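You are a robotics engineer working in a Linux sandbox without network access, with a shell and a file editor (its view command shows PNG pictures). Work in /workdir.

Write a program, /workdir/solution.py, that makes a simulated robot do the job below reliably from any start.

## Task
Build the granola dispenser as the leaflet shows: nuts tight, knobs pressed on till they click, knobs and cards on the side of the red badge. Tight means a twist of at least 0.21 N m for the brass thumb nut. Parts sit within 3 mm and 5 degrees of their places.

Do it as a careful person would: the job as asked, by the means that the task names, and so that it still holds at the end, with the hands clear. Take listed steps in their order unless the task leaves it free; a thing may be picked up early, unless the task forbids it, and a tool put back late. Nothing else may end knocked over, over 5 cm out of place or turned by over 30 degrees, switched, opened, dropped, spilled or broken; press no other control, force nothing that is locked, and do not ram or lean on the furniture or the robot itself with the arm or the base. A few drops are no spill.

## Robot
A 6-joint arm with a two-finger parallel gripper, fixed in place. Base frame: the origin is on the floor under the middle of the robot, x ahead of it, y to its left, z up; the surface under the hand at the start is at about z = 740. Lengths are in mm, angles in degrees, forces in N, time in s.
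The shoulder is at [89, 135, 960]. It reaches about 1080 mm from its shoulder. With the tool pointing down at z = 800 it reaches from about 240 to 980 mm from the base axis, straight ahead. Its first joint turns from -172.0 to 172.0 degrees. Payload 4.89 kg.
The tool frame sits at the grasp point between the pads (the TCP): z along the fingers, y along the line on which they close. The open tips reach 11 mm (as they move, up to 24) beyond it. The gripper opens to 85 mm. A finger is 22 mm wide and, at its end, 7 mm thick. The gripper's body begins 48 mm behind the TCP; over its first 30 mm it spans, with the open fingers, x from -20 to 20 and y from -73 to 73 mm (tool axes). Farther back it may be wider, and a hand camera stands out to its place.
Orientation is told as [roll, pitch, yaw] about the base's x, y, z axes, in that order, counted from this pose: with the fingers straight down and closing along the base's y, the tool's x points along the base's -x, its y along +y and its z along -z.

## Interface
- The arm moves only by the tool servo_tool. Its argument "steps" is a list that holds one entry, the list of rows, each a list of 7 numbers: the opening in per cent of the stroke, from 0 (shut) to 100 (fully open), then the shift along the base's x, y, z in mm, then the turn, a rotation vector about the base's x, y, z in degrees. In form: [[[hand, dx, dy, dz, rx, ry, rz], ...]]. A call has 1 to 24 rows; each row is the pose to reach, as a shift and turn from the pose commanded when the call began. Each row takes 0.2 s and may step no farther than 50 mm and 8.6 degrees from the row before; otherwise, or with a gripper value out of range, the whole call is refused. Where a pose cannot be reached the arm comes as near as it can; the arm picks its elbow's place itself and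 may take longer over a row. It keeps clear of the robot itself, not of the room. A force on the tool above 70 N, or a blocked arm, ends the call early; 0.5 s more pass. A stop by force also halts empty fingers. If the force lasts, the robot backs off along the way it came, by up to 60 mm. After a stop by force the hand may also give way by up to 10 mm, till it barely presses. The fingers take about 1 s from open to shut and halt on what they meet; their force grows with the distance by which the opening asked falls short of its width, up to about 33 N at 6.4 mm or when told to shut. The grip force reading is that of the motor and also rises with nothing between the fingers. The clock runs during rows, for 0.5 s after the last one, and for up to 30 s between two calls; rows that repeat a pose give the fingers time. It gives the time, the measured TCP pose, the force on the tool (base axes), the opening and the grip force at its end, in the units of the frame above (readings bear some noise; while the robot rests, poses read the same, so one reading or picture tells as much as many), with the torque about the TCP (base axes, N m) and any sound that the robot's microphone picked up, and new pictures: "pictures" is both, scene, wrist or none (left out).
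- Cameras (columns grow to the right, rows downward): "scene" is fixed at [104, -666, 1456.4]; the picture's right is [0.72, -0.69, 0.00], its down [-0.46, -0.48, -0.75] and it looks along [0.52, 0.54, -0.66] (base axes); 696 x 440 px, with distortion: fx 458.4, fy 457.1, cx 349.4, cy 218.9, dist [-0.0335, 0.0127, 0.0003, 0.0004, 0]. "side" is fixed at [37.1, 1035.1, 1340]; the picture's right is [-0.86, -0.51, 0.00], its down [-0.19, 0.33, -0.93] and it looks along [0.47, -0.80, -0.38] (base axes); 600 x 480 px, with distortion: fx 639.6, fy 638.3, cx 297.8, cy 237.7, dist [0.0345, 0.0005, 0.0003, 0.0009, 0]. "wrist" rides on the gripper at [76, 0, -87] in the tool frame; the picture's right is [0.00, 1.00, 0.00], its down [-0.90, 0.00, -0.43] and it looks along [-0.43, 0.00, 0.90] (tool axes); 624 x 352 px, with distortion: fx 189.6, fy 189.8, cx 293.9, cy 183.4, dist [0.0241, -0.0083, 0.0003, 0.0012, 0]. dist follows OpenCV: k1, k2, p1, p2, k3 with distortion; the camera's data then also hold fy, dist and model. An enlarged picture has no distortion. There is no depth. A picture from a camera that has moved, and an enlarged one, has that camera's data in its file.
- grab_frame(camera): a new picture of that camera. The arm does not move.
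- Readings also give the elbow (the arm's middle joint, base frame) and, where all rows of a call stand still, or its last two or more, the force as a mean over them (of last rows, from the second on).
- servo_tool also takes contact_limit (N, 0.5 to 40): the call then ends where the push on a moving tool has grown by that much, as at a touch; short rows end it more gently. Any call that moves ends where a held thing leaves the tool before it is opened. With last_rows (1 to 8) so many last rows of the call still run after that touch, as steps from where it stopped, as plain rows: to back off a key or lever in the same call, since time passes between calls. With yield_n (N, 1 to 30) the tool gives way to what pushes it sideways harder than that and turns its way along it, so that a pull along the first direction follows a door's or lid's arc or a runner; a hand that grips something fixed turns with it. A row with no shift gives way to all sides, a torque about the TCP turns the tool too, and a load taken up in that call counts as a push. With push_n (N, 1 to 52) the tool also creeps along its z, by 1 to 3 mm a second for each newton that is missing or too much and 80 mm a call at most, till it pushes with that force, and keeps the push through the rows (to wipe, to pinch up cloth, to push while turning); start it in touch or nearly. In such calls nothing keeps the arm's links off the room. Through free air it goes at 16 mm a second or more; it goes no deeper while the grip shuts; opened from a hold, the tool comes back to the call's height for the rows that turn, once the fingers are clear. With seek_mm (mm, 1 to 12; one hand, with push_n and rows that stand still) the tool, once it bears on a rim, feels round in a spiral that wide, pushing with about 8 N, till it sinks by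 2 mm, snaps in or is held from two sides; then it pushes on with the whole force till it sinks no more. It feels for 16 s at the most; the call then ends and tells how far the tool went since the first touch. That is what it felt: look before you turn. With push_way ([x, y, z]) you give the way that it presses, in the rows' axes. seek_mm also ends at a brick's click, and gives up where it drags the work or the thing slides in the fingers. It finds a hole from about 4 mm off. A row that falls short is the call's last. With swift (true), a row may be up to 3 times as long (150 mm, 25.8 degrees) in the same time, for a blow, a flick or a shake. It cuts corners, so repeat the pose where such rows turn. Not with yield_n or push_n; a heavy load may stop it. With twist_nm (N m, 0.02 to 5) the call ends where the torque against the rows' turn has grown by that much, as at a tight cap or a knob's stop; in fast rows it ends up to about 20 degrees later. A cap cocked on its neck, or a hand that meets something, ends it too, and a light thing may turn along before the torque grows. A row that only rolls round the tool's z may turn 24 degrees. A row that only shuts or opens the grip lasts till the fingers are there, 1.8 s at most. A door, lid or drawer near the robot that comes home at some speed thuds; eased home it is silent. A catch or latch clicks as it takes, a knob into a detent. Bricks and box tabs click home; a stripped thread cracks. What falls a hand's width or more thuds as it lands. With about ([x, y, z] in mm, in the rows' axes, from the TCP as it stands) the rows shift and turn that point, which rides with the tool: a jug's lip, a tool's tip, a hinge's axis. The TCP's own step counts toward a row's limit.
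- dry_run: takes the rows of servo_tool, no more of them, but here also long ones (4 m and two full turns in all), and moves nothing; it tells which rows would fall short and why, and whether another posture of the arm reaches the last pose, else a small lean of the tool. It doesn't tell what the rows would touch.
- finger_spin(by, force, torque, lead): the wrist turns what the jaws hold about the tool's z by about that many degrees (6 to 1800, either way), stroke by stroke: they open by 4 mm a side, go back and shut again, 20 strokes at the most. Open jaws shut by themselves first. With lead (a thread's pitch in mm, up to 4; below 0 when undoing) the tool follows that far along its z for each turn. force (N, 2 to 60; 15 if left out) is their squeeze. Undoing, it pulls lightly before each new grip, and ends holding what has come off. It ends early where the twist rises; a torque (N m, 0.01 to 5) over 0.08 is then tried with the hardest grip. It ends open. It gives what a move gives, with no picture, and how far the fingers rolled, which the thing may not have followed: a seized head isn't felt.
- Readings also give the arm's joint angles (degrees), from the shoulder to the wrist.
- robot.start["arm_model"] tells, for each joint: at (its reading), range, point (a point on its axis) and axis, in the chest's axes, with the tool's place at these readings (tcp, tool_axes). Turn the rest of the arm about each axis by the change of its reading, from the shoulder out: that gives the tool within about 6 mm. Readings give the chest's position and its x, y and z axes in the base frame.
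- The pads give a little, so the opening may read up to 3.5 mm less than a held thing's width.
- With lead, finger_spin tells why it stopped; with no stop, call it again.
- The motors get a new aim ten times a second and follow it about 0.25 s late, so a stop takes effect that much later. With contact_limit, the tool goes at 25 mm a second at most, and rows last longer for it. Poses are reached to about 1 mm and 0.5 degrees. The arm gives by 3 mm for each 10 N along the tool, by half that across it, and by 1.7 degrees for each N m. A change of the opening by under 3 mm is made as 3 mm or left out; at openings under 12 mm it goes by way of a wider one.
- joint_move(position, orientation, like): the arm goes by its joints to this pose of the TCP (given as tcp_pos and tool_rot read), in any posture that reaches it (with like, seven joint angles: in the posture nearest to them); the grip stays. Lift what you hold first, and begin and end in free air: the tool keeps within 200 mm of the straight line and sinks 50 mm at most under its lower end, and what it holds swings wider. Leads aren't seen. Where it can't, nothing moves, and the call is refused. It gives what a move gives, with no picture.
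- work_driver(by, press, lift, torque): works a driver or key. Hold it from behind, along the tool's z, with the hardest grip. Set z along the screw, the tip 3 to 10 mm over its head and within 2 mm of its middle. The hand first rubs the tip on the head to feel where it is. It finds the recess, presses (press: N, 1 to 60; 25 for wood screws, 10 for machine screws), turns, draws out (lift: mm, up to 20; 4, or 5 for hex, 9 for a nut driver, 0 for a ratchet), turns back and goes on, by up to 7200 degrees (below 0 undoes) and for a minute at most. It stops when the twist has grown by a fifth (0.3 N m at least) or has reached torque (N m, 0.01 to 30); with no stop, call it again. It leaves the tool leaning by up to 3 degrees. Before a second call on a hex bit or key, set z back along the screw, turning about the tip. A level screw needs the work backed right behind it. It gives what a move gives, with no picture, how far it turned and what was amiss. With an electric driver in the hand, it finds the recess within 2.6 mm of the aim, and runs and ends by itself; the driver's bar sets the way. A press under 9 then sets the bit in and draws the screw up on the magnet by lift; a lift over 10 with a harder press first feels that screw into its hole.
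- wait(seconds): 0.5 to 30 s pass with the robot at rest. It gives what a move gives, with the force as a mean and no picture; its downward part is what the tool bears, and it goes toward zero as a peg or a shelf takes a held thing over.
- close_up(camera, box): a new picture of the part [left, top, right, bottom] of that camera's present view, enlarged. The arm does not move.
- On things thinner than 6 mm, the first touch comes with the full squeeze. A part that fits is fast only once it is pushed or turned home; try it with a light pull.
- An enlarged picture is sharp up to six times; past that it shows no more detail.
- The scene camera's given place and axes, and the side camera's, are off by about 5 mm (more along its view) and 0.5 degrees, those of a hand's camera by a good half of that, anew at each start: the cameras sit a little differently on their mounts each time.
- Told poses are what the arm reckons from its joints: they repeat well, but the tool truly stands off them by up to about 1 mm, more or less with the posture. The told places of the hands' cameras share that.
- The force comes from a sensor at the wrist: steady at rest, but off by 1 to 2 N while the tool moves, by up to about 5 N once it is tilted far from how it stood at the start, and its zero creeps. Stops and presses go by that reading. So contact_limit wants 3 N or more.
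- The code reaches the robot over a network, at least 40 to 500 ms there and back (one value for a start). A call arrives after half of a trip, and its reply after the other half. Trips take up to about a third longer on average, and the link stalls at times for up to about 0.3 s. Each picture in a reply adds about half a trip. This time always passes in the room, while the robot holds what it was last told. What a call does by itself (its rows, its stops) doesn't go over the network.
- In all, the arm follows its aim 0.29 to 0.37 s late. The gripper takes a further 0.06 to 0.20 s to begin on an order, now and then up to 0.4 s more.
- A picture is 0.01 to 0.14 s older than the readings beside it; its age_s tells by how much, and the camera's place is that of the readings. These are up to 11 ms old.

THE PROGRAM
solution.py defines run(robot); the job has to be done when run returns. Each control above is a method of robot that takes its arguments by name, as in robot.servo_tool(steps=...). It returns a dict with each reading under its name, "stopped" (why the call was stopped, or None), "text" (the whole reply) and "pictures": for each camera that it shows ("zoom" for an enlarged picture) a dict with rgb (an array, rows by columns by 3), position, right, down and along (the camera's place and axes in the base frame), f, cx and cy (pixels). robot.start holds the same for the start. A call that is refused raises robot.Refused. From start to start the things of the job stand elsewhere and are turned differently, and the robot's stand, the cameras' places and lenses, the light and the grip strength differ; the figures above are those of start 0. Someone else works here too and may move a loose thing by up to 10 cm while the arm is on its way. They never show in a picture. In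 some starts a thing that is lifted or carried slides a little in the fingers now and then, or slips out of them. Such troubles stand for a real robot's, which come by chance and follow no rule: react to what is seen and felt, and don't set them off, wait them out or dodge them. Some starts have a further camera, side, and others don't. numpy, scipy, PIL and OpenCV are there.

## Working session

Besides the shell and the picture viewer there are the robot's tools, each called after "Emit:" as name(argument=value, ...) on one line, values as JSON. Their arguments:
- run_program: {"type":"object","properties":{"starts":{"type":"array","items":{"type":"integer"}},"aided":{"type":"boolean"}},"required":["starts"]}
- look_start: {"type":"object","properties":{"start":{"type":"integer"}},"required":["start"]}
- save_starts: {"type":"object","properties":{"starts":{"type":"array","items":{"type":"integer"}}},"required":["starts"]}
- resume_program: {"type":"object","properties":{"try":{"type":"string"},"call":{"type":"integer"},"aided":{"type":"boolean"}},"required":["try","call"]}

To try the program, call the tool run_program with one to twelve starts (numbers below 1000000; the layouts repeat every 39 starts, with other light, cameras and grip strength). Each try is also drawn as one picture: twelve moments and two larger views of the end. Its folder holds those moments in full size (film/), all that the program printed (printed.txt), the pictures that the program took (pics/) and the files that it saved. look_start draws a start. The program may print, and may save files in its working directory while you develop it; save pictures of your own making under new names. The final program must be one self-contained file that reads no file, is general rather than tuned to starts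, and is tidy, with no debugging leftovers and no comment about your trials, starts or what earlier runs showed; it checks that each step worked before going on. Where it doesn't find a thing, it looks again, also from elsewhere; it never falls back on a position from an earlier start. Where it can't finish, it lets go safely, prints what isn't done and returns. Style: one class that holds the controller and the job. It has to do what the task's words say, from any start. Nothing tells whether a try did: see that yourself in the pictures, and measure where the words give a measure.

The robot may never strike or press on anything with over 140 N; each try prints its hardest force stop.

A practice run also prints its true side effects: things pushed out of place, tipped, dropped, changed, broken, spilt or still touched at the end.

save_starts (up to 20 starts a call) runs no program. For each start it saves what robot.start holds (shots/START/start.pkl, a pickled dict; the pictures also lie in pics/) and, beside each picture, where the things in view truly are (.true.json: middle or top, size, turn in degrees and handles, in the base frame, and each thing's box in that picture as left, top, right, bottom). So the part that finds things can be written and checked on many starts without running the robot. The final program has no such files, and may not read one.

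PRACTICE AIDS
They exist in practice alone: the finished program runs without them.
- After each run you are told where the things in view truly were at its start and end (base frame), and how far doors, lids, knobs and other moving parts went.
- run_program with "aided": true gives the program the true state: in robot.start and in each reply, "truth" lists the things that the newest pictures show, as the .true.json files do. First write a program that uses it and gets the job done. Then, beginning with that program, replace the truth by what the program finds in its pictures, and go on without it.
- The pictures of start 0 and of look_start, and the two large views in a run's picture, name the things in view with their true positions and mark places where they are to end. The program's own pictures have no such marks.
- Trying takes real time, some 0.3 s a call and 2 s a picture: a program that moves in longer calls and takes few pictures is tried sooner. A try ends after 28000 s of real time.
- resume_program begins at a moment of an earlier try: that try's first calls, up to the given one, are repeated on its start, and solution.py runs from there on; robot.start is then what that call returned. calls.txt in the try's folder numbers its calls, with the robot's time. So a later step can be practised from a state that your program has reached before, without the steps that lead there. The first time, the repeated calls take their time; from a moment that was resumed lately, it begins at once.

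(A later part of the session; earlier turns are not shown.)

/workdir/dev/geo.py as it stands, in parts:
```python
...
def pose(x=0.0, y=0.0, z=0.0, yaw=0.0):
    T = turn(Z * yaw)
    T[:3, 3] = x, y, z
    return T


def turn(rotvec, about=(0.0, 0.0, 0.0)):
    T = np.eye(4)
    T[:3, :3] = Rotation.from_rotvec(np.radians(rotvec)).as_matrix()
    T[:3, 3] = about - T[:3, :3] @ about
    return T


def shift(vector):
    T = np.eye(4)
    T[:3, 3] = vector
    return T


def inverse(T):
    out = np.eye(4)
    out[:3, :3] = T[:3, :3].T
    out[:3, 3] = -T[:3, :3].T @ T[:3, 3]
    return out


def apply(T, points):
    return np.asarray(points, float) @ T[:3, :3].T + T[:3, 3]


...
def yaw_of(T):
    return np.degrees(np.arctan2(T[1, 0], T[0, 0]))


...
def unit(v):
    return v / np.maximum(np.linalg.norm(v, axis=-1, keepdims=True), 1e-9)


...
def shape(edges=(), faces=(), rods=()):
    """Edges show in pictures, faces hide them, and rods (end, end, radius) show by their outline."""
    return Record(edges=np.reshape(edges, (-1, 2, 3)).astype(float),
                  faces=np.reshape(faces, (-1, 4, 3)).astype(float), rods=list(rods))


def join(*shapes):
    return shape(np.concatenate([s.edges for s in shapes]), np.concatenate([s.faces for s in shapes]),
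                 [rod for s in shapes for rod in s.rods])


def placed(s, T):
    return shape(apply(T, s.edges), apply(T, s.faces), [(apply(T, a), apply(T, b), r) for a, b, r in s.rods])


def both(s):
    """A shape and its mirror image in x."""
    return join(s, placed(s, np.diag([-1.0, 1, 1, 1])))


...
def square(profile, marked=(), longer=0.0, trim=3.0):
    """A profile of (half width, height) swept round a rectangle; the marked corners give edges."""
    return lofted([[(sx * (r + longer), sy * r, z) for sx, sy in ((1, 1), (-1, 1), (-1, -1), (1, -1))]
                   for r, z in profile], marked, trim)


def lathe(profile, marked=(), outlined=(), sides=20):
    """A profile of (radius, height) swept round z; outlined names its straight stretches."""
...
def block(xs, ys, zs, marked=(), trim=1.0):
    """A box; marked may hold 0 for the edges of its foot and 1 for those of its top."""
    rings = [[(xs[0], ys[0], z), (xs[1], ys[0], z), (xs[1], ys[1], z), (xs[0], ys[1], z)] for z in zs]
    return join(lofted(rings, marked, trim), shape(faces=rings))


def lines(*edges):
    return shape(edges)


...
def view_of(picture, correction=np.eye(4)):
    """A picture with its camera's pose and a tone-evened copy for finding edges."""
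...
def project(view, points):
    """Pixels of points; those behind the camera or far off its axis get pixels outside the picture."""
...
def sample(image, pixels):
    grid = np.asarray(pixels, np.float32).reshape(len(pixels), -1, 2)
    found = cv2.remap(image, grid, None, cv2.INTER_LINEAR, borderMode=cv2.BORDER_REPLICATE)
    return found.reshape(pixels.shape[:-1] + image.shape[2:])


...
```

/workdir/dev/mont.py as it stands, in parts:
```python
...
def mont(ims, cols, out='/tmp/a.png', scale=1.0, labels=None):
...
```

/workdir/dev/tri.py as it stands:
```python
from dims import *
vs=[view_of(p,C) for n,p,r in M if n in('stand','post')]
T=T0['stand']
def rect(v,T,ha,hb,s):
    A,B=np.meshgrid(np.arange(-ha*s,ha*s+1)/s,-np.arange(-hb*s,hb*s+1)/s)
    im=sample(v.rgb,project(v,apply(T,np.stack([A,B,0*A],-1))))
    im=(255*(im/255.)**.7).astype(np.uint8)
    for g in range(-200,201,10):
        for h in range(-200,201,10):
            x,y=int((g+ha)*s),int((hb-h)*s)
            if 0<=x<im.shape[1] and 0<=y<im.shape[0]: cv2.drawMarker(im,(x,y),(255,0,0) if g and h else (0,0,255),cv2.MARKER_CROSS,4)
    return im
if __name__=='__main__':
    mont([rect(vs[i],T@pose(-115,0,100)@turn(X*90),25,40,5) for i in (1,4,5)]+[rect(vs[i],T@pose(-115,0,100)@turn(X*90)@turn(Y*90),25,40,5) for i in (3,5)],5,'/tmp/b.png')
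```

Emit:
run_program(starts=[0])

```text
start 0: the program ran to its end; ended at 98 s after 74 calls; force stops 0; side effects: none; picture: runs/008_start0/film.png
truly, at the start (base frame, mm): crumb catcher middle [520.0, -50.0, 748.0], turned -90.0 degrees; wooden bridge middle [608.0, -49.0, 745.0], turned -91.0 degrees; dispenser chute middle [696.0, 134.0, 758.0], turned -77.0 degrees; wheel housing middle [660.0, 225.0, 770.0], turned -88.0 degrees; hopper seal middle [686.0, 373.0, 747.0], turned 106.0 degrees; clear hopper middle [804.0, 166.0, 792.0], turned -88.0 degrees; hopper lid middle [818.0, 301.0, 754.0], turned -91.0 degrees; paddle wheel middle [546.0, 141.0, 759.0], turned -79.0 degrees; orange granola card middle [601.0, -365.0, 771.0], turned -87.0 degrees; dispenser chute middle [666.0, -236.0, 758.0], turned -126.0 degrees; wheel housing middle [936.0, -423.0, 770.0], turned -177.0 degrees; hopper seal middle [532.0, -344.0, 747.0], turned 78.0 degrees; clear hopper middle [798.0, -277.0, 792.0], turned -58.0 degrees; hopper lid middle [745.0, -430.0, 754.0], turned -98.0 degrees; paddle wheel middle [537.0, -230.0, 759.0], turned -98.0 degrees; teal muesli card middle [645.0, -363.0, 771.0], turned -87.0 degrees
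truly, at the end (base frame, mm): crumb catcher middle [520.0, -50.0, 748.0], turned -90.0 degrees; wooden bridge middle [608.0, -49.0, 745.0], turned -91.0 degrees; dispenser chute middle [696.0, 134.0, 758.0], turned -77.0 degrees; wheel housing middle [660.0, 225.0, 770.0], turned -88.0 degrees; hopper seal middle [686.0, 373.0, 747.0], turned 106.0 degrees; clear hopper middle [804.0, 166.0, 792.0], turned -88.0 degrees; hopper lid middle [818.0, 301.0, 754.0], turned -91.0 degrees; paddle wheel middle [546.0, 141.0, 759.0], turned -79.0 degrees; orange granola card middle [601.0, -365.0, 771.0], turned -87.0 degrees; dispenser chute middle [666.0, -236.0, 758.0], turned -126.0 degrees; wheel housing middle [936.0, -423.0, 770.0], turned -177.0 degrees; hopper seal middle [532.0, -344.0, 747.0], turned 78.0 degrees; clear hopper middle [798.0, -277.0, 792.0], turned -58.0 degrees; hopper lid middle [745.0, -430.0, 754.0], turned -98.0 degrees; paddle wheel middle [537.0, -230.0, 759.0], turned -98.0 degrees; teal muesli card middle [645.0, -363.0, 771.0], turned -87.0 degrees
0.06, 0.03, -0.01] 38.4 0.4 None
down1 60.4 [559.7, 329.9, 762.8] [0.0, 0.0, 0.4] [-0.9, -0.3, 5.3] [-0.07, 0.08, 0.0] 38.4 0.0 None
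up 61.4 [559.4, 330.1, 775.6] [0.1, -0.1, 0.4] [0.1, 0.0, -0.7] [-0.03, 0.02, -0.01] 38.4 0.0 None
grip 62.8 [559.4, 330.1, 775.7] [0.1, 0.0, 0.4] [0.1, -0.2, -0.2] [-0.03, 0.03, -0.01] 21.2 0.0 None
grip 63.8 [559.4, 330.1, 775.7] [0.1, 0.0, 0.4] [0.0, -0.1, -0.6] [-0.03, 0.01, -0.01] 21.2 0.1 None
touch 66.0 [559.6, 330.2, 764.3] [0.0, 0.0, 0.4] [0.1, 0.0, 1.1] [-0.03, 0.0, 0.0] 21.2 0.0 stopped in row 8: the force on the tool changed by as much as was asked; the commanded pose now lies on the row's line, as far along as the tool got
w 67.1 [559.6, 330.2, 764.3] [0.1, 0.0, 0.4] [0.0, 0.1, 0.7] [-0.04, -0.01, 0.0] 21.2 0.0 None
hold 68.3 [559.6, 330.2, 764.3] [0.1, 0.0, 0.4] [0.3, -0.2, 0.8] [-0.02, 0.05, -0.01] 21.2 0.1 None
down1 69.7 [560.1, 329.9, 764.3] [0.0, 0.0, 0.4] [-0.7, 0.0, 2.9] [-0.01, 0.03, -0.05] 21.2 0.1 None
down1 71.1 [560.1, 329.9, 764.3] [0.0, 0.0, 0.4] [-1.1, 0.1, 5.5] [-0.07, 0.09, -0.04] 21.2 0.1 None
up 72.1 [560.1, 329.5, 777.1] [0.1, -0.1, 0.4] [0.1, -0.1, -0.2] [0.02, 0.03, -0.01] 21.2 0.0 None
grip 73.8 [560.1, 329.8, 774.9] [0.1, -0.1, 0.4] [0.7, -0.2, -0.2] [0.01, 0.13, 0.0] 0.0 24.7 None
grip 74.9 [560.1, 329.8, 774.9] [0.1, -0.1, 0.4] [-0.2, -0.2, -0.1] [0.01, -0.02, 0.0] 0.0 24.4 None
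touch 77.2 [560.0, 329.8, 763.9] [0.1, 0.0, 0.4] [0.3, -0.2, 0.3] [-0.01, 0.04, 0.01] 0.0 23.4 stopped in row 8: the force on the tool changed by as much as was asked; the commanded pose now lies on the row's line, as far along as the tool got
w 78.3 [560.0, 329.8, 763.9] [0.1, -0.1, 0.4] [0.3, -0.2, 0.1] [-0.02, 0.04, 0.01] 0.0 23.8 None
hold 79.5 [560.0, 329.8, 763.9] [0.1, -0.1, 0.4] [0.2, -0.2, 0.2] [-0.03, 0.05, 0.02] 0.0 24.0 None
down1 80.9 [560.0, 329.8, 763.8] [0.1, 0.0, 0.4] [0.0, -0.4, 2.8] [-0.02, 0.1, 0.02] 0.0 23.4 None
down1 82.3 [560.0, 329.8, 763.8] [0.1, 0.0, 0.4] [-0.9, -0.9, 5.2] [0.0, 0.09, 0.02] 0.0 23.8 None
up 83.4 [559.8, 329.8, 777.0] [0.1, -0.1, 0.4] [0.1, -0.5, -0.3] [0.06, 0.02, -0.01] 0.0 24.5 None
g 88.7 [559.7, 330.1, 950.0] [0.1, -0.1, 36.2] [0.3, -0.1, -0.6] [0.03, 0.07, 0.0] 85.2 0.1 None
g 92.7 [559.9, 330.1, 949.9] [0.0, 0.0, 125.8] [-0.2, 0.0, -0.4] [0.0, 0.0, -0.01] 85.2 0.0 None
g 95.6 [559.9, 330.1, 950.0] [0.0, 0.0, 125.8] [0.1, -0.1, -0.4] [0.01, 0.03, 0.0] 29.6 0.1 None
g 98.2 [559.9, 330.1, 949.9] [0.0, 0.0, 125.8] [-0.2, -0.2, -0.5] [0.03, -0.02, 0.01] 0.0 26.5 None
```

```bash
cd /workdir; head -36 runs/008_start0/printed.txt | cut -c1-150; grep -E "^(w|touch)" runs/008_start0/printed.txt | tail -8 | cut -c1-100; cd dev; python3 - <<'E'
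from dims import *
m=pickle.load(open('../runs/008_start0/meas.pkl','rb'))
from tri import rect
ims=[]
for (yaw,g),(p,r) in m.items():
    v=view_of(p); T=pose(*r['tcp_pos'],yaw)@pose(z=70)
    T=T@turn(X*90) if yaw==36 else T@pose(yaw=90)@turn(X*90)
    ims.append(rect(v,T,115 if yaw==36 else 85,105,2.6))
cv2.imwrite('/tmp/a.png',np.hstack(ims)[...,::-1])
E
```

```text
jm 1.8 [559.8, 330.4, 799.7] [-0.1, 0.1, 0.0] [0.4, -0.7, 0.0] [0.08, 0.05, 0.02] 85.2 0.1 None
w 3.0 [559.9, 330.2, 799.7] [0.0, 0.0, 0.0] [0.5, -0.5, -0.1] [0.05, 0.07, 0.01] 85.2 0.0 None
small 0.3 4.0 [559.9, 330.2, 799.7] [0.0, 0.0, 0.0] [0.0, -0.6, 0.3] [0.07, 0.0, 0.02] 85.2 0.0 None
small 0.3 5.0 [559.9, 330.3, 799.6] [0.0, 0.0, 0.5] [0.6, -0.6, 0.0] [0.08, 0.07, 0.01] 85.2 0.1 None
small 0.3 6.0 [560.5, 329.6, 799.7] [0.0, 0.0, 1.0] [0.0, -0.3, -0.4] [0.03, -0.01, 0.01] 85.2 0.2 None
small -0.3 7.0 [560.5, 329.6, 799.7] [0.0, 0.0, 0.5] [0.1, 0.0, 0.0] [-0.03, 0.01, 0.01] 85.2 0.1 None
small -0.3 8.0 [560.5, 329.6, 799.7] [0.0, 0.0, 0.5] [0.3, -0.4, -0.2] [0.02, 0.03, 0.01] 85.2 0.0 None
small -1 8.9 [559.4, 329.4, 799.8] [0.0, 0.0, -0.5] [0.3, 0.3, -0.2] [-0.06, 0.03, -0.01] 85.2 0.1 None
small 1 9.9 [559.7, 330.1, 799.4] [0.0, 0.0, 0.3] [0.1, -0.5, 0.3] [0.03, 0.01, 0.0] 85.2 0.0 None
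big 11.3 [560.0, 209.4, 829.9] [0.2, 0.1, 24.3] [0.2, 0.2, 0.0] [-0.06, 0.05, 0.01] 85.2 0.0 None
w 12.5 [560.0, 209.8, 829.7] [0.0, 0.2, 24.2] [0.1, 0.0, -0.1] [-0.02, 0.05, 0.01] 85.2 0.1 None
big 14.0 [560.4, 329.9, 800.1] [0.0, 0.0, 0.4] [0.1, -0.8, 0.3] [0.09, 0.02, 0.02] 85.2 0.1 None
w 15.3 [560.3, 329.9, 800.0] [0.1, 0.0, 0.4] [0.0, -0.8, 0.3] [0.11, 0.01, 0.01] 85.2 0.0 None
grip 16.3 [560.4, 330.1, 774.8] [0.1, 0.0, 0.4] [0.3, 0.0, -0.5] [0.01, 0.05, -0.01] 85.2 0.1 None
grip 17.3 [560.4, 330.0, 774.6] [0.1, 0.0, 0.4] [0.0, 0.0, 0.3] [0.01, 0.03, 0.0] 85.2 0.0 None
touch 20.8 [560.1, 330.1, 750.9] [0.0, 0.0, 0.4] [-0.1, -0.3, 0.5] [0.03, -0.01, 0.02] 85.2 0.1 stopped in row 14: the force on the tool changed by as
t: 20.8
tcp_pos: [560.1, 330.1, 750.9]
tool_rot: [0.0, 0.0, 0.4]
ft_force: [-0.1, -0.3, 0.5]
moment: [0.03, -0.01, 0.02]
width: 85.2
finger_force: 0.1
joint angles: [20.5, 35.6, 0.0, 107.3, 142.9, 90.0, 20.1]
elbow: [289.0, 92.9, 1306.1]
joints allow a turn about the tool's z of: [150.0, -190.0]
chest position: [-0.1, -0.1, 959.9]
chest axes: [[1.0, 0.0, 0.0], [0.0, 1.0, 0.0], [0.0, 0.0, 1.0]]
stopped in row 14: the force on the tool changed by as much as was asked; the commanded pose now lies on the row's line, as far along as the tool got
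w 21.9 [560.1, 330.1, 750.9] [0.0, 0.0, 0.4] [-0.1, 0.0, 0.6] [-0.02, 0.01, 0.02] 85.2 0.3 None
hold 23.1 [560.1, 330.1, 750.9] [0.0, 0.0, 0.4] [0.3, 0.0, 0.5] [-0.02, 0.06, 0.01] 85.2 0.1 None
down1 24.5 [560.1, 330.1, 750.8] [0.0, 0.0, 0.4] [-0.1, -0.3, 2.6] [0.01, 0.06, 0.01] 85.2 0.0 None
down1 25.9 [560.1, 330.1, 750.8] [0.0, 0.0, 0.4] [-0.9, -0.5, 5.4] [-0.02, 0.05, 0.01] 85.2 0.8 None
up 26.9 [559.8, 329.8, 763.6] [0.1, 0.0, 0.4] [-0.1, -0.2, -0.3] [0.0, 0.01, -0.02] 85.2 0.2 None
grip 28.6 [560.0, 329.9, 775.3] [0.1, 0.0, 0.4] [-0.1, 0.0, -1.0] [0.0, 0.0, -0.01] 72.4 0.1 None
grip 29.6 [560.0, 329.9, 775.2] [0.1, 0.0, 0.4] [0.1, 0.1, -0.5] [-0.02, 0.02, -0.01] 72.4 0.1 None
touch 44.2 [559.6, 329.9, 758.9] [0.0, 0.0, 0.4] [0.3, 0.2, 0.6] [-0.04, 0.01, 0.0] 59.2 0.1 stopped
w 45.3 [559.6, 329.9, 758.9] [0.1, 0.0, 0.4] [0.4, -0.2, 0.3] [0.01, 0.06, -0.01] 59.2 0.5 None
touch 55.3 [559.7, 329.9, 762.8] [0.0, 0.0, 0.4] [0.4, -0.2, 0.6] [-0.01, 0.04, 0.01] 38.4 0.1 stopp
w 56.4 [559.7, 329.9, 762.9] [0.1, 0.0, 0.4] [0.0, -0.4, 0.5] [0.01, 0.0, 0.01] 38.4 0.1 None
touch 66.0 [559.6, 330.2, 764.3] [0.0, 0.0, 0.4] [0.1, 0.0, 1.1] [-0.03, 0.0, 0.0] 21.2 0.0 stopped 
w 67.1 [559.6, 330.2, 764.3] [0.1, 0.0, 0.4] [0.0, 0.1, 0.7] [-0.04, -0.01, 0.0] 21.2 0.0 None
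touch 77.2 [560.0, 329.8, 763.9] [0.1, 0.0, 0.4] [0.3, -0.2, 0.3] [-0.01, 0.04, 0.01] 0.0 23.4 stopp
w 78.3 [560.0, 329.8, 763.9] [0.1, -0.1, 0.4] [0.3, -0.2, 0.1] [-0.02, 0.04, 0.01] 0.0 23.8 None
```

View /tmp/a.png

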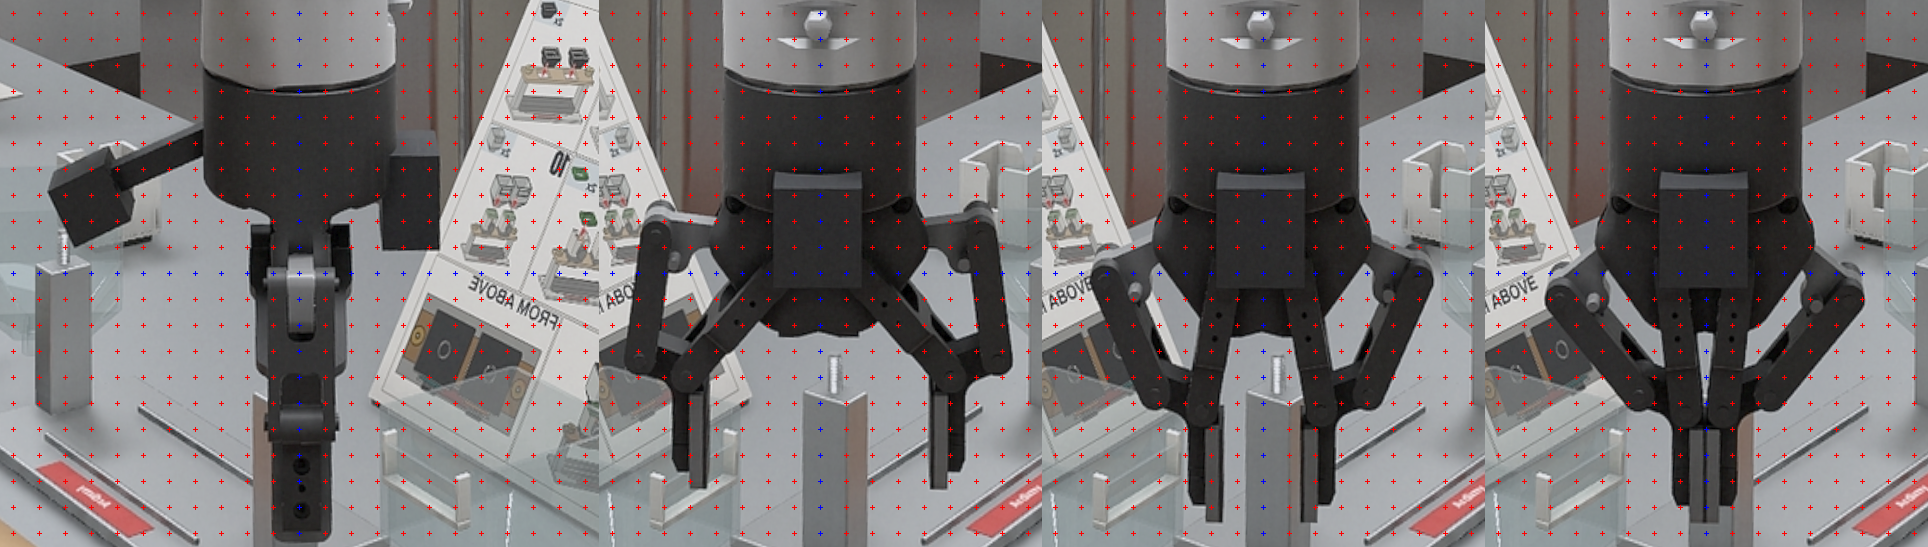

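```bash
cd /workdir/dev; cat > truth.py <<'E'
import json,numpy as np
def things(i):
    seen={}
    import os
    for c in ('scene','wrist','side'):
        f=f'/workdir/shots/{i}/pics/000_{c}.true.json'
        if os.path.exists(f):
            for t in json.load(open(f))['things']: seen[(t['name'],tuple(t['centre']))]=t
    return list(seen.values())
E
python3 - <<'E'
from dims import *; from truth import *
for i in range(20):
    print(i,[(t['name'].split()[-1],int(np.hypot(t['centre'][0]-60,t['centre'][1]))) for t in things(i) if np.hypot(t['centre'][0]-60,t['centre'][1])>895])
# leaflet corners from two scene/side views of start 0
d=pickle.load(open('../shots/0/start.pkl','rb'))['pictures']
def ray(p,uv):
    x=cv2.undistortPoints(np.array([[uv]],float),np.array([[p['f'],0,p['cx']],[0,p['fy'],p['cy']],[0,0,1]]),p['dist']).ravel()
    return p['position'],unit(x[0]*p['right']+x[1]*p['down']+p['along'])
def tri(rs):
    A=sum(np.eye(3)-np.outer(r,r) for o,r in rs); b=sum((np.eye(3)-np.outer(r,r))@o for o,r in rs); return np.linalg.solve(A,b)
print('TL',tri([ray(d['scene'],(338,20)),ray(d['side'],(3,167))]))
print('TR',tri([ray(d['scene'],(461,61)),ray(d['side'],(158,131))]))
for nm,uv in(('BL',(68,324)),('BR',(214,246))):
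    o,r=ray(d['side'],uv); print(nm,o+r*(740-o[2])/r[2])
ims=[]
for i in (0,3,4,9,11,17,19,15):
    p=pickle.load(open(f'../shots/{i}/start.pkl','rb'))['pictures']
    v=view_of(p['scene']); A,B=np.meshgrid(np.arange(-1000,900,4.),np.arange(300,1300,4.))
    ims.append(sample(v.rgb,project(v,np.stack([B,A,0*A+740],-1))))
mont(ims,4)
E
```

```text
0 [('housing', 972)]
1 [('chute', 1007), ('hopper', 910), ('lid', 982)]
2 [('chute', 908), ('lid', 1022)]
3 [('chute', 932), ('lid', 983)]
4 [('housing', 968), ('seal', 978), ('hopper', 896), ('lid', 966)]
5 [('housing', 896), ('hopper', 932), ('lid', 928)]
6 [('lid', 969)]
7 [('housing', 1022)]
8 [('chute', 897), ('hopper', 908), ('lid', 993)]
9 [('lid', 917), ('lid', 897)]
10 [('lid', 1020)]
11 []
12 [('lid', 903)]
13 [('housing', 899), ('lid', 966)]
14 [('housing', 901)]
15 [('housing', 895), ('hopper', 1001), ('lid', 1019)]
16 [('hopper', 909), ('lid', 922), ('seal', 1001), ('lid', 1055)]
17 []
18 []
19 [('housing', 933)]
TL [1034.77  352.98 1023.12]
TR [1056.88  -64.88 1010.57]
BL [935.17 348.92 740.  ]
BR [929.05 -87.17 740.  ]
```

View /tmp/a.png

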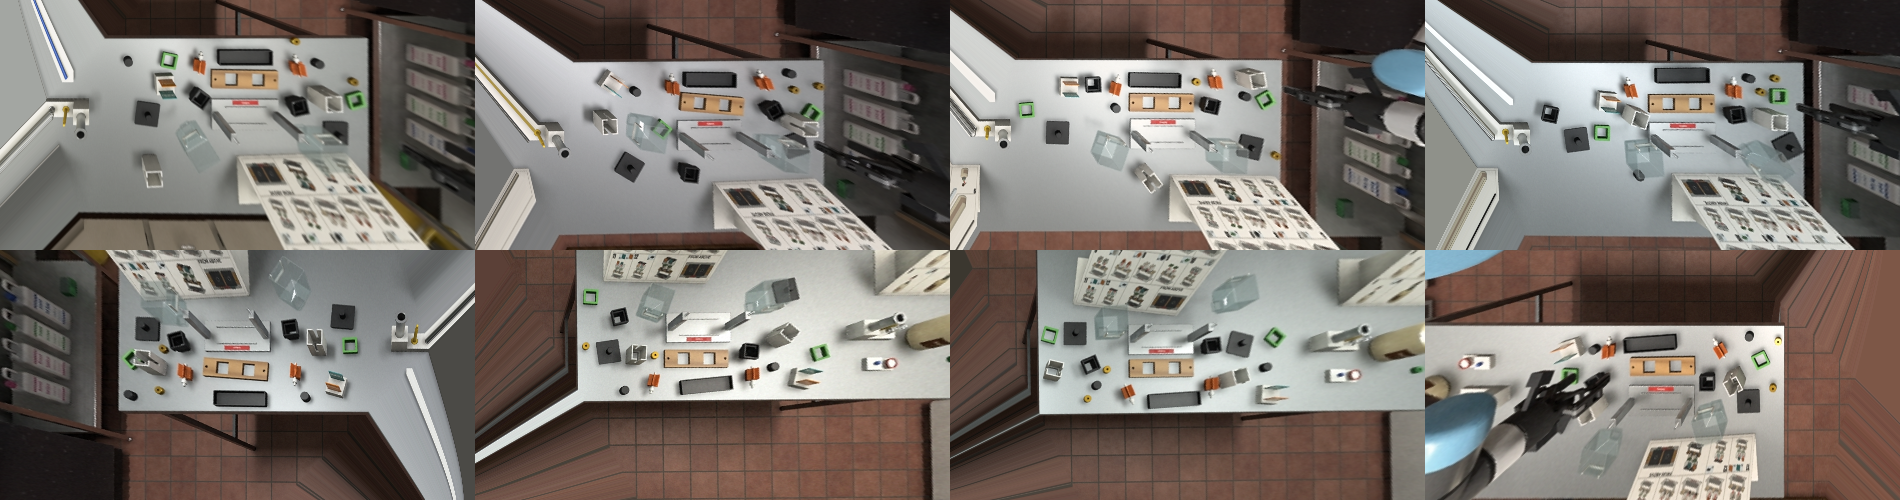

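```bash
cd /workdir/dev; cat > parts.py <<'E'
from geo import *


# ---------------------------------------------------------------- the kit
# A part's frame has its origin in the middle of its foot, z up and -y toward the badge's side.

PLATE_TOP, POST_TOP, STUD_TOP, STUD_X, BAY_X = 10.0, 98.0, 118.0, 115.0, 52.2
AXLE_HEIGHT, SPINDLE_END = 19.2, 54.2


def stand_shape():
    post = join(block((105.3, 124.7), (-14.2, 14.2), (PLATE_TOP, 97.6), (1,), 2),
                lines(*[[(x, y, 14), (x, y, 95)] for x in (105.3, 124.7) for y in (-14.4, 14.4)]),
                placed(lathe([(3.8, POST_TOP), (3.8, 117), (2.9, STUD_TOP), (0, STUD_TOP)], (2,), (0,), 8), pose(STUD_X)))
    rails = [block((-81, 81), (y * 31.4, y * 34.6), (PLATE_TOP, 12), (1,), 2) for y in (-1, 1)]
    badge = block((-50, 50), (-57.6, -40.6), (PLATE_TOP, 10.2), (1,))
    return join(block((-129, 129), (-59.4, 59.4), (0, 9.6), (1,), 4), both(post), badge, *rails)


def bridge_shape():
    window = placed(square([(24, 0), (24, 10)], (0, 1), trim=1), pose(BAY_X))
    hole = placed(lathe([(4.8, 0), (4.8, 10)], (1,), sides=10), pose(STUD_X))
    return join(square([(36, 0), (36, 10)], (1,), 92, 1), both(join(window, hole)))


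def housing_shape():
    out, inn, top, slot = 28.7, 25.0, 61.0, 4.45
    walls, edges = [block((inn, out), (-out, out), (7.1, top))], [[(r, 1 - r, top), (r, r - 1, top)] for r in (out, inn)]
    for y in (-1, 1):
        walls += [block((9, out), (y * inn, y * out), (7.1, top)), block((slot, out), (y * inn, y * out), (7.1, 53.6))]
        edges.append([(out, y * out, 11), (out, y * out, top - 1)])
        for r in (out, inn):
            edges += [[(9.5, y * r, top), (r - 1, y * r, top)], [(slot, y * r, 29.6), (slot, y * r, 52.6)],
                      [(9, y * r, top), (slot, y * r, 53.6)], [(0, y * r, 28.6), (4, y * r, 28.6)]]
    foot = square([(21, 0), (24.1, 0), (24.1, 7.1), (out, 7.1), (out, 28.6), (inn, 28.6), (inn, 10.5), (21, 10.5), (21, 0)],
                  (0, 1, 3, 7))
    return join(both(join(*walls, lines(*edges))), foot)


def wheel_shape():
    blade = join(block((3, 20.9), (-1.1, 1.1), (-22.2, 22.2)),
                 lines(*[[(20.9, y, -21), (20.9, y, 21)] for y in (-1.1, 1.1)],
                       *[[(8, y, z), (20, y, z)] for y in (-1.1, 1.1) for z in (-22.2, 22.2)]))
    axle = lathe([(0, -33), (4, -33), (4, -22.2), (4, 22.2), (4, 31), (8, 31), (8, 43), (4, 43), (4, SPINDLE_END - 0.8),
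                  (3.2, SPINDLE_END), (0, SPINDLE_END)], (1, 5, 6, 9), (1, 3, 5, 7), 12)
    return placed(join(axle, *[placed(blade, pose(yaw=60 * i)) for i in range(6)]), pose(z=AXLE_HEIGHT) @ turn(X * 90))


def hopper_shape():
    glass = square([(16.7, 0), (19.7, 0), (19.7, 13.4), (46, 38.3), (46, 104.1), (42.9, 104.1), (42.9, 38.3)], range(7), trim=5)
    cheek = join(block((28.2, 30.7), (-53.6, -46), (73, 98), (1,), 0.3),
                 lines([(30.7, -53.6, 74), (30.7, -53.6, 97)], [(28.2, -53.6, 77), (28.2, -53.6, 97)],
                       [(0, -53.6, 73), (30, -53.6, 73)], [(0, -53.6, 76), (27, -53.6, 76)]))
    return join(shape(glass.edges), both(cheek), block((-30.7, 30.7), (-53.6, -46), (73, 76)))


def card_shape():
    return join(block((-26.2, 26.2), (-1.4, 1.4), (0, 52), (0, 1)),
                both(lines(*[[(26.2, y, 2), (26.2, y, 50)] for y in (-1.4, 1.4)])))


def grip(width, low, opening, yaws, x=0.0, y=0.0):
    """A way to hold a part: its width there, the height of the finger tips and the hand's turns over (x, y)."""
    return [Record(width=width, low=low, opening=opening, T=pose(x, y, 0, yaw)) for yaw in yaws]


def kind(form, boxes, period=360, grips=(), depth=0.0):
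    """boxes (half x, half y, foot, top, middle x, middle y) enclose the part; it looks the same after
    a turn by period (0: after any); depth is how far it slides into its seat."""
    return Record(shape=form, boxes=[tuple(b) + (0, 0)[len(b) - 4:] for b in boxes], period=period, grips=grips, depth=depth)


FOUR, TWO, ROUND = (0, 90, 180, 270), (0, 180), range(0, 360, 15)
KINDS = {
    'stand': kind(stand_shape(), [(130, 60, 0, 13)] + [(10, 15, 0, STUD_TOP, x, 0) for x in (-STUD_X, STUD_X)]),
    'catcher': kind(square([(28.9, 2.8), (28.9, 16.9), (25.9, 16.9), (25.9, 4.5), (0, 4.5)], range(4), 73.5, 5),
                    [(102.5, 29, 0, 17)], 180,
                    [g for x in (-15, 0, 15) for g in grip(58, 6.5, 74, TWO, x)], 4),
    'bridge': kind(bridge_shape(), [(128, 36, 0, 10)], 180, grip(72, 1.8, 85, TWO), 20),
    'nut': kind(lathe([(6, 0), (6, 5.7), (13.7, 5.7), (13.7, 17.3), (4.2, 17.3), (4.2, 0)], (2, 3, 4, 5), (2,), 16),
                [(13, 13, 0, 17.5)], 0, grip(28, 6, 42, ROUND)),
    'chute': kind(square([(16.8, 0), (23.7, 11.5), (23.7, 22.4), (29, 22.4), (29, 36.3), (25.9, 36.3), (24.9, 35.1),
                          (24.9, 26.4), (19.9, 26.4), (19.9, 11.5), (15.2, 0)], (0, 1, 3, 4, 5, 6, 7, 8, 10)),
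                  [(29, 29, 0, 36.3)], 90, grip(58, 24.5, 72, FOUR), 22.4),
    'housing': kind(housing_shape(), [(28.7, 28.7, 0, 61)], 180, grip(57.4, 42, 72, TWO) + grip(57.4, 38, 72, (90, 270)), 7.1),
    'wheel': kind(wheel_shape(), [(21, 22.5, 0, 38.4), (8, 44, 11, 27.5, 0, -11)], 360,
                  grip(16, 10, 30, (90, 270), y=-45.5), 50),
    'knob': kind(lathe([(17, 0), (17, 18.2), (15, 20.3), (0, 20.3)], (0, 1, 2), (0,), 16),
                 [(16, 16, 0, 20.3)], 0, grip(34.5, 2, 48, ROUND)),
    'seal': kind(square([(24.2, 0), (24.2, 6.3), (29, 6.3), (29, 15.2), (21.8, 15.2), (20.6, 13.9), (20.6, 0)], (2, 3, 5, 6)),
                 [(29, 29, 0, 15.2)], 90, grip(58, 7.5, 72, FOUR), 6.3),
    'hopper': kind(hopper_shape(), [(46, 46, 25, 104), (24, 24, 0, 25), (31, 4, 73, 98, 0, -50)], 360,
                   grip(3, 80, 26, TWO, y=44.5) + grip(3, 80, 26, (90, 270), -44.5) + grip(3, 80, 26, (90, 270), 44.5), 13.4),
    'card': kind(card_shape(), [(26.5, 1.5, 0, 52)], 360, grip(3, 34, 20, TWO), 29),
    'holder': kind(block((-33.8, 33.8), (-35.6, 35.6), (0, 22), (0, 1)), [(34, 36, 0, 22)], 180),
    'lid': kind(join(square([(42.6, 0), (42.6, 7.1), (45.4, 7.1), (45.4, 10.3), (0, 10.3)], (2, 3), trim=5),
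                     lathe([(11.9, 10.3), (11.9, 27.3), (10, 29.5), (0, 29.5)], (0, 1, 2), (0,), 16)),
                [(45.5, 45.5, 0, 10.4), (11, 11, 10, 29.5)], 90, grip(23.8, 12.5, 40, ROUND), 7.1),
}
E
cat > body.py <<'E'
from parts import *


# ---------------------------------------------------------------- the arm and the hand
# The hand's frame sits at the TCP with z against the fingers, y along their closing and the camera toward -x.

def tip_reach(width):
    """How far the finger tips reach beyond the TCP at this opening."""
    return min(np.sqrt(57 ** 2 - (width / 2 - 5.6) ** 2) - 32.5, 24.2)


def hand_balls(width):
    """Balls (x, y, z, radius with margin) round the hand; the first 24 are the pads."""
    tip, half = -tip_reach(width), width / 2
    knuckle = 54 + width * 0.11
    pads = [(x, s * (half + y), tip + z, 0.5) for s in (-1, 1) for x in (-11, 0, 11) for y, z in ((0, 0), (7, 0), (12, 8), (0, 14))]
    rest = [(x, s * y, z, r) for s in (-1, 1) for x in (-5, 5) for y, z, r in (
        (half + 7, tip + 18, 8), (half + 7, tip + 30, 9), (half + 17, tip + 46, 13), (half / 2 + 5, tip + 58, 15),
        ((half + 17 + knuckle) / 2, (tip + 108) / 2, 15), (knuckle, 66, 16), (knuckle - 6, 84, 16))]
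    rest += [(0, y, 68, 24) for y in (-14, 14)] + [(0, 0, z, 43) for z in (112, 145)]
    rest += [(-80, 0, 98, 25), (-55, 0, 114, 14), (43, 0, 90, 23), (43, 0, 110, 23)]
    return np.array(pads + rest, float)


def hand_faces(width):
    """Faces of the fingers, which hide things from the hand's camera."""
    tip, half = -tip_reach(width), width / 2
    blocks = [block(xs, (s * ys[0], s * ys[1]), zs) for s in (-1, 1) for xs, ys, zs in (
        ((-12, 12), (half - 1, half + 8), (tip - 1, tip + 8)), ((-12, 12), (half - 1, half + 15), (tip + 6, tip + 40)),
        ((-19, 19), (min(half, 12) - 2, half + 34), (tip + 37, 70)))]
    return join(*blocks, block((-20, 20), (-35, 35), (46, 80))).faces


def arm_of(model, chest):
    """The arm's lengths and limits from the robot's own model of it."""
    point, axis = np.array(model['point']), np.array(model['axis'])
    side = axis[1]
    flat = point - np.outer((point - point[0]) @ side, side)
    return Record(root=point[0] + chest, upper=np.linalg.norm(flat[3] - flat[1]), fore=np.linalg.norm(flat[4] - flat[3]),
                  aside=(point[6] - point[0]) @ side, fore_aside=(point[4] - point[0]) @ side,
                  wrist=np.linalg.norm(point[6] - point[5]), hand=np.linalg.norm(model['tcp'] - point[6]),
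                  limits=np.array(model['range'])[[0, 1, 3, 4, 5, 6]])


def posture(arm, hand):
    """Joint angles and balls round the links for this pose of the hand (elbow up), or None if out of reach."""
    up = hand[:3, 2]
    centre = hand[:3, 3] + arm.hand * up - arm.root
    far = np.hypot(*centre[:2])
    if far < arm.aside + 120:
        return None
    heading = np.arctan2(centre[1], centre[0]) - np.arcsin(arm.aside / far)
    out, side = np.array([np.cos(heading), np.sin(heading), 0]), np.array([-np.sin(heading), np.cos(heading), 0])
    link = unit(np.cross(side, up))
    wrist = centre - arm.wrist * link - arm.aside * side
    cosine = (wrist @ wrist - arm.upper ** 2 - arm.fore ** 2) / (2 * arm.upper * arm.fore)
    if abs(cosine) > 0.975:
        return None
    bend = np.arccos(cosine)
    lean = np.arctan2(wrist @ out, wrist[2]) - np.arctan2(arm.fore * np.sin(bend), arm.upper + arm.fore * cosine)
    joints = np.degrees([heading, lean, bend, lean + bend + np.arctan2(link[2], link @ out), np.arccos(-side @ up),
                         -np.arctan2(-hand[:3, 1] @ link, hand[:3, 0] @ link)])
    if (joints < arm.limits[:, 0] + 5).any() or (joints > arm.limits[:, 1] - 5).any() or abs(joints[4] - 90) > 62:
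        return None
    elbow = arm.upper * (np.sin(lean) * out + np.cos(lean) * Z)
    fore = arm.fore_aside * side
    links = ((arm.aside * side + elbow / 3, arm.aside * side + elbow, 70), (elbow + fore, wrist + fore, 54),
             (wrist + fore - 15 * side, wrist + arm.aside * side, 54), (centre - (arm.wrist + 15) * link, centre, 54),
             (centre + 15 * up, centre - 80 * up, 50))
    balls = [np.c_[np.linspace(a, b, 2 + int(np.linalg.norm(b - a) / 40)) + arm.root, np.full(2 + int(np.linalg.norm(b - a) / 40), r)]
             for a, b, r in links]
    return Record(joints=joints, balls=np.vstack(balls))


def moved_balls(T, balls):
    return np.c_[apply(T, balls[:, :3]), balls[:, 3]]


def part_balls(name):
    """Points over the faces of the boxes round a part."""
    points = []
    for hx, hy, foot, top, x, y in KINDS[name].boxes:
        axes = [np.linspace(a, b, 2 + int((b - a) / 22)) for a, b in ((x - hx, x + hx), (y - hy, y + hy), (foot, top))]
        points += itertools.product(*axes)
    return np.c_[points, np.zeros(len(points))]


def boxes_of(things):
    """The boxes round these things, as inverse poses and half sizes."""
    found = [(inverse(thing.T @ pose(x, y, (foot + top) / 2)), (hx, hy, (top - foot) / 2))
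             for thing in things for hx, hy, foot, top, x, y in KINDS[thing.kind].boxes]
    return np.array([T for T, _ in found]), np.array([half for _, half in found])


def gaps(balls, boxes):
    """Each ball's distance from the nearest box."""
    frames, halves = boxes
    beyond = abs(balls[:, :3] @ frames[:, :3, :3].transpose(0, 2, 1) + frames[:, None, :3, 3]) - halves[:, None]
    return (np.linalg.norm(np.maximum(beyond, 0), axis=2) + np.minimum(beyond.max(2), 0)).min(0) - balls[:, 3]


def lean_and_yaw(T):
    """The orientation as a turn about the vertical followed by a lean."""
    axis = np.cross(Z, T[:3, 2])
    lean = unit(axis) * np.degrees(np.arctan2(np.linalg.norm(axis), T[2, 2]))
    return lean, yaw_of(turn(-lean) @ T)


def coordinates(T):
    """A pose as six numbers that can be blended: place, lean about x and y, yaw."""
    lean, yaw = lean_and_yaw(T)
    return np.r_[T[:3, 3], lean[:2], yaw]


def pose_at(c):
    return shift(c[:3]) @ turn(np.r_[c[3:5], 0]) @ pose(yaw=c[5])


def eased(a, b, step):
    """Coordinates from a to b, gathering speed and losing it again, at most about step mm apart."""
    size = max(np.linalg.norm(b[:3] - a[:3]) / step, (np.linalg.norm(b[3:5] - a[3:5]) + abs(b[5] - a[5])) / 7)
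    count = max(1, int(np.ceil(size + min(2, 1.5 * size))))
    speed = np.minimum(np.minimum(np.arange(count), np.arange(count)[::-1]) + 1, 3)
    return [a + (b - a) * share for share in np.cumsum(speed) / speed.sum()]


def hand_on(way, lean):
    """The hand's pose in a part's frame when it holds it this way, leaning about its closing line."""
    a = np.radians(lean)
    aside = -np.sign(lean) * 11 * np.cos(a) * min(1, abs(lean) / 35)
    return way.T @ pose(aside, 0, way.low + 11 * abs(np.sin(a))) @ turn(Y * lean) @ pose(z=tip_reach(way.width))
E
python3 - <<'E'
from body import *
import pickle
np.set_printoptions(precision=2,suppress=True,linewidth=150)
d=pickle.load(open('../shots/0/start.pkl','rb'))
arm=arm_of(d['arm_model'],np.array(d['chest position'])); print(arm)
M=pickle.load(open('../runs/007_start0/meas.pkl','rb'))
for n,p,r in M[::5]:
    H=shift(r['tcp_pos']); H[:3,:3]=Rotation.from_euler('xyz',r['tool_rot'],degrees=True).as_matrix()
    q=posture(arm,H); print(r['tool_rot'],r['joint angles'],q and q.joints)
print([round(tip_reach(w),1) for w in(85.2,72.4,59.2,38.4,21.2,0)])
E
grep touch ../runs/008_start0/printed.txt | cut -c1-100
```

```text
namespace(root=array([ 59.9,  -0.1, 959.9]), upper=np.float64(425.0397756012093), fore=np.float64(392.0160181008956), aside=np.float64(133.9964), fore_aside=np.float64(7.0024200000000025), wrist=np.float64(141.34330546580543), hand=np.float64(142.00003521126322), limits=array([[-170.,  170.],
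       [ -95.,  112.],
       [   2.,  164.],
       [ -66.,  273.],
       [-170.,  170.],
       [-175.,  175.]]))
[-0.1, 9.9, 0.1] [-16.1, 24.1, 0.0, 87.2, 101.8, 92.9, -16.0] [-16.59  23.22 103.88 117.64  92.93 -16.46]
[0.3, -25.0, 89.8] [-34.8, 17.3, 0.0, 98.7, 100.9, 69.8, -127.3] [ -31.21   17.17  113.43  116.83   68.93 -123.65]
[0.0, -20.2, 90.1] [-25.8, 30.9, 0.0, 73.5, 95.3, 71.9, -117.4] [ -23.2    29.23   90.35  111.3    71.51 -114.65]
[-0.4, -44.9, -59.8] [17.2, 1.3, 0.0, 139.9, 153.4, 133.6, 72.2] [  6.23  19.06 149.31 189.96 130.38  58.18]
[0.0, -29.8, 110.2] [-41.3, 45.0, 0.0, 56.6, 74.9, 76.2, -154.7] [ -39.41   37.89   79.87   91.47   75.44 -153.03]
[-0.1, 10.1, 0.1] [-42.5, 28.2, 0.0, 86.8, 107.6, 96.9, -42.2] [-43.55  28.72 102.31 123.76  97.03 -43.21]
[0.2, -45.0, 29.9] [-56.2, 25.9, 0.0, 95.6, 125.0, 45.1, -84.8] [-49.84  31.54 102.55 143.93  45.86 -75.83]
[0.1, 9.8, 0.0] [-34.2, 21.6, 0.0, 94.5, 107.9, 95.4, -33.8] [-35.15  22.24 110.01 124.15  95.54 -34.75]
[0.3, -45.1, 29.9] [-74.9, 21.7, 0.0, 101.2, 108.1, 46.8, -110.8] [ -68.12   23.86  112.03  127.5    45.52 -101.58]
[-0.4, -44.8, -59.9] [45.2, 23.8, 0.0, 100.3, 109.2, 132.7, 111.1] [ 38.32  23.15 116.25 130.78 134.14 101.89]
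[0.0, -30.1, 110.1] [-19.6, 4.2, 0.0, 120.5, 104.3, 67.4, -133.8] [ -14.39    5.59  134.13  121.55   65.58 -128.46]
[np.float64(10.9), np.float64(15.6), np.float64(19.2), np.float64(22.9), 24.2, 24.2]
touch 20.8 [560.1, 330.1, 750.9] [0.0, 0.0, 0.4] [-0.1, -0.3, 0.5] [0.03, -0.01, 0.02] 85.2 0.1 stop
touch 32.7 [559.6, 329.7, 755.6] [0.0, 0.0, 0.4] [0.3, 0.2, 1.3] [-0.03, 0.03, 0.01] 72.4 0.2 stoppe
touch 44.2 [559.6, 329.9, 758.9] [0.0, 0.0, 0.4] [0.3, 0.2, 0.6] [-0.04, 0.01, 0.0] 59.2 0.1 stopped
touch 55.3 [559.7, 329.9, 762.8] [0.0, 0.0, 0.4] [0.4, -0.2, 0.6] [-0.01, 0.04, 0.01] 38.4 0.1 stopp
touch 66.0 [559.6, 330.2, 764.3] [0.0, 0.0, 0.4] [0.1, 0.0, 1.1] [-0.03, 0.0, 0.0] 21.2 0.0 stopped 
touch 77.2 [560.0, 329.8, 763.9] [0.1, 0.0, 0.4] [0.3, -0.2, 0.3] [-0.01, 0.04, 0.01] 0.0 23.4 stopp
```

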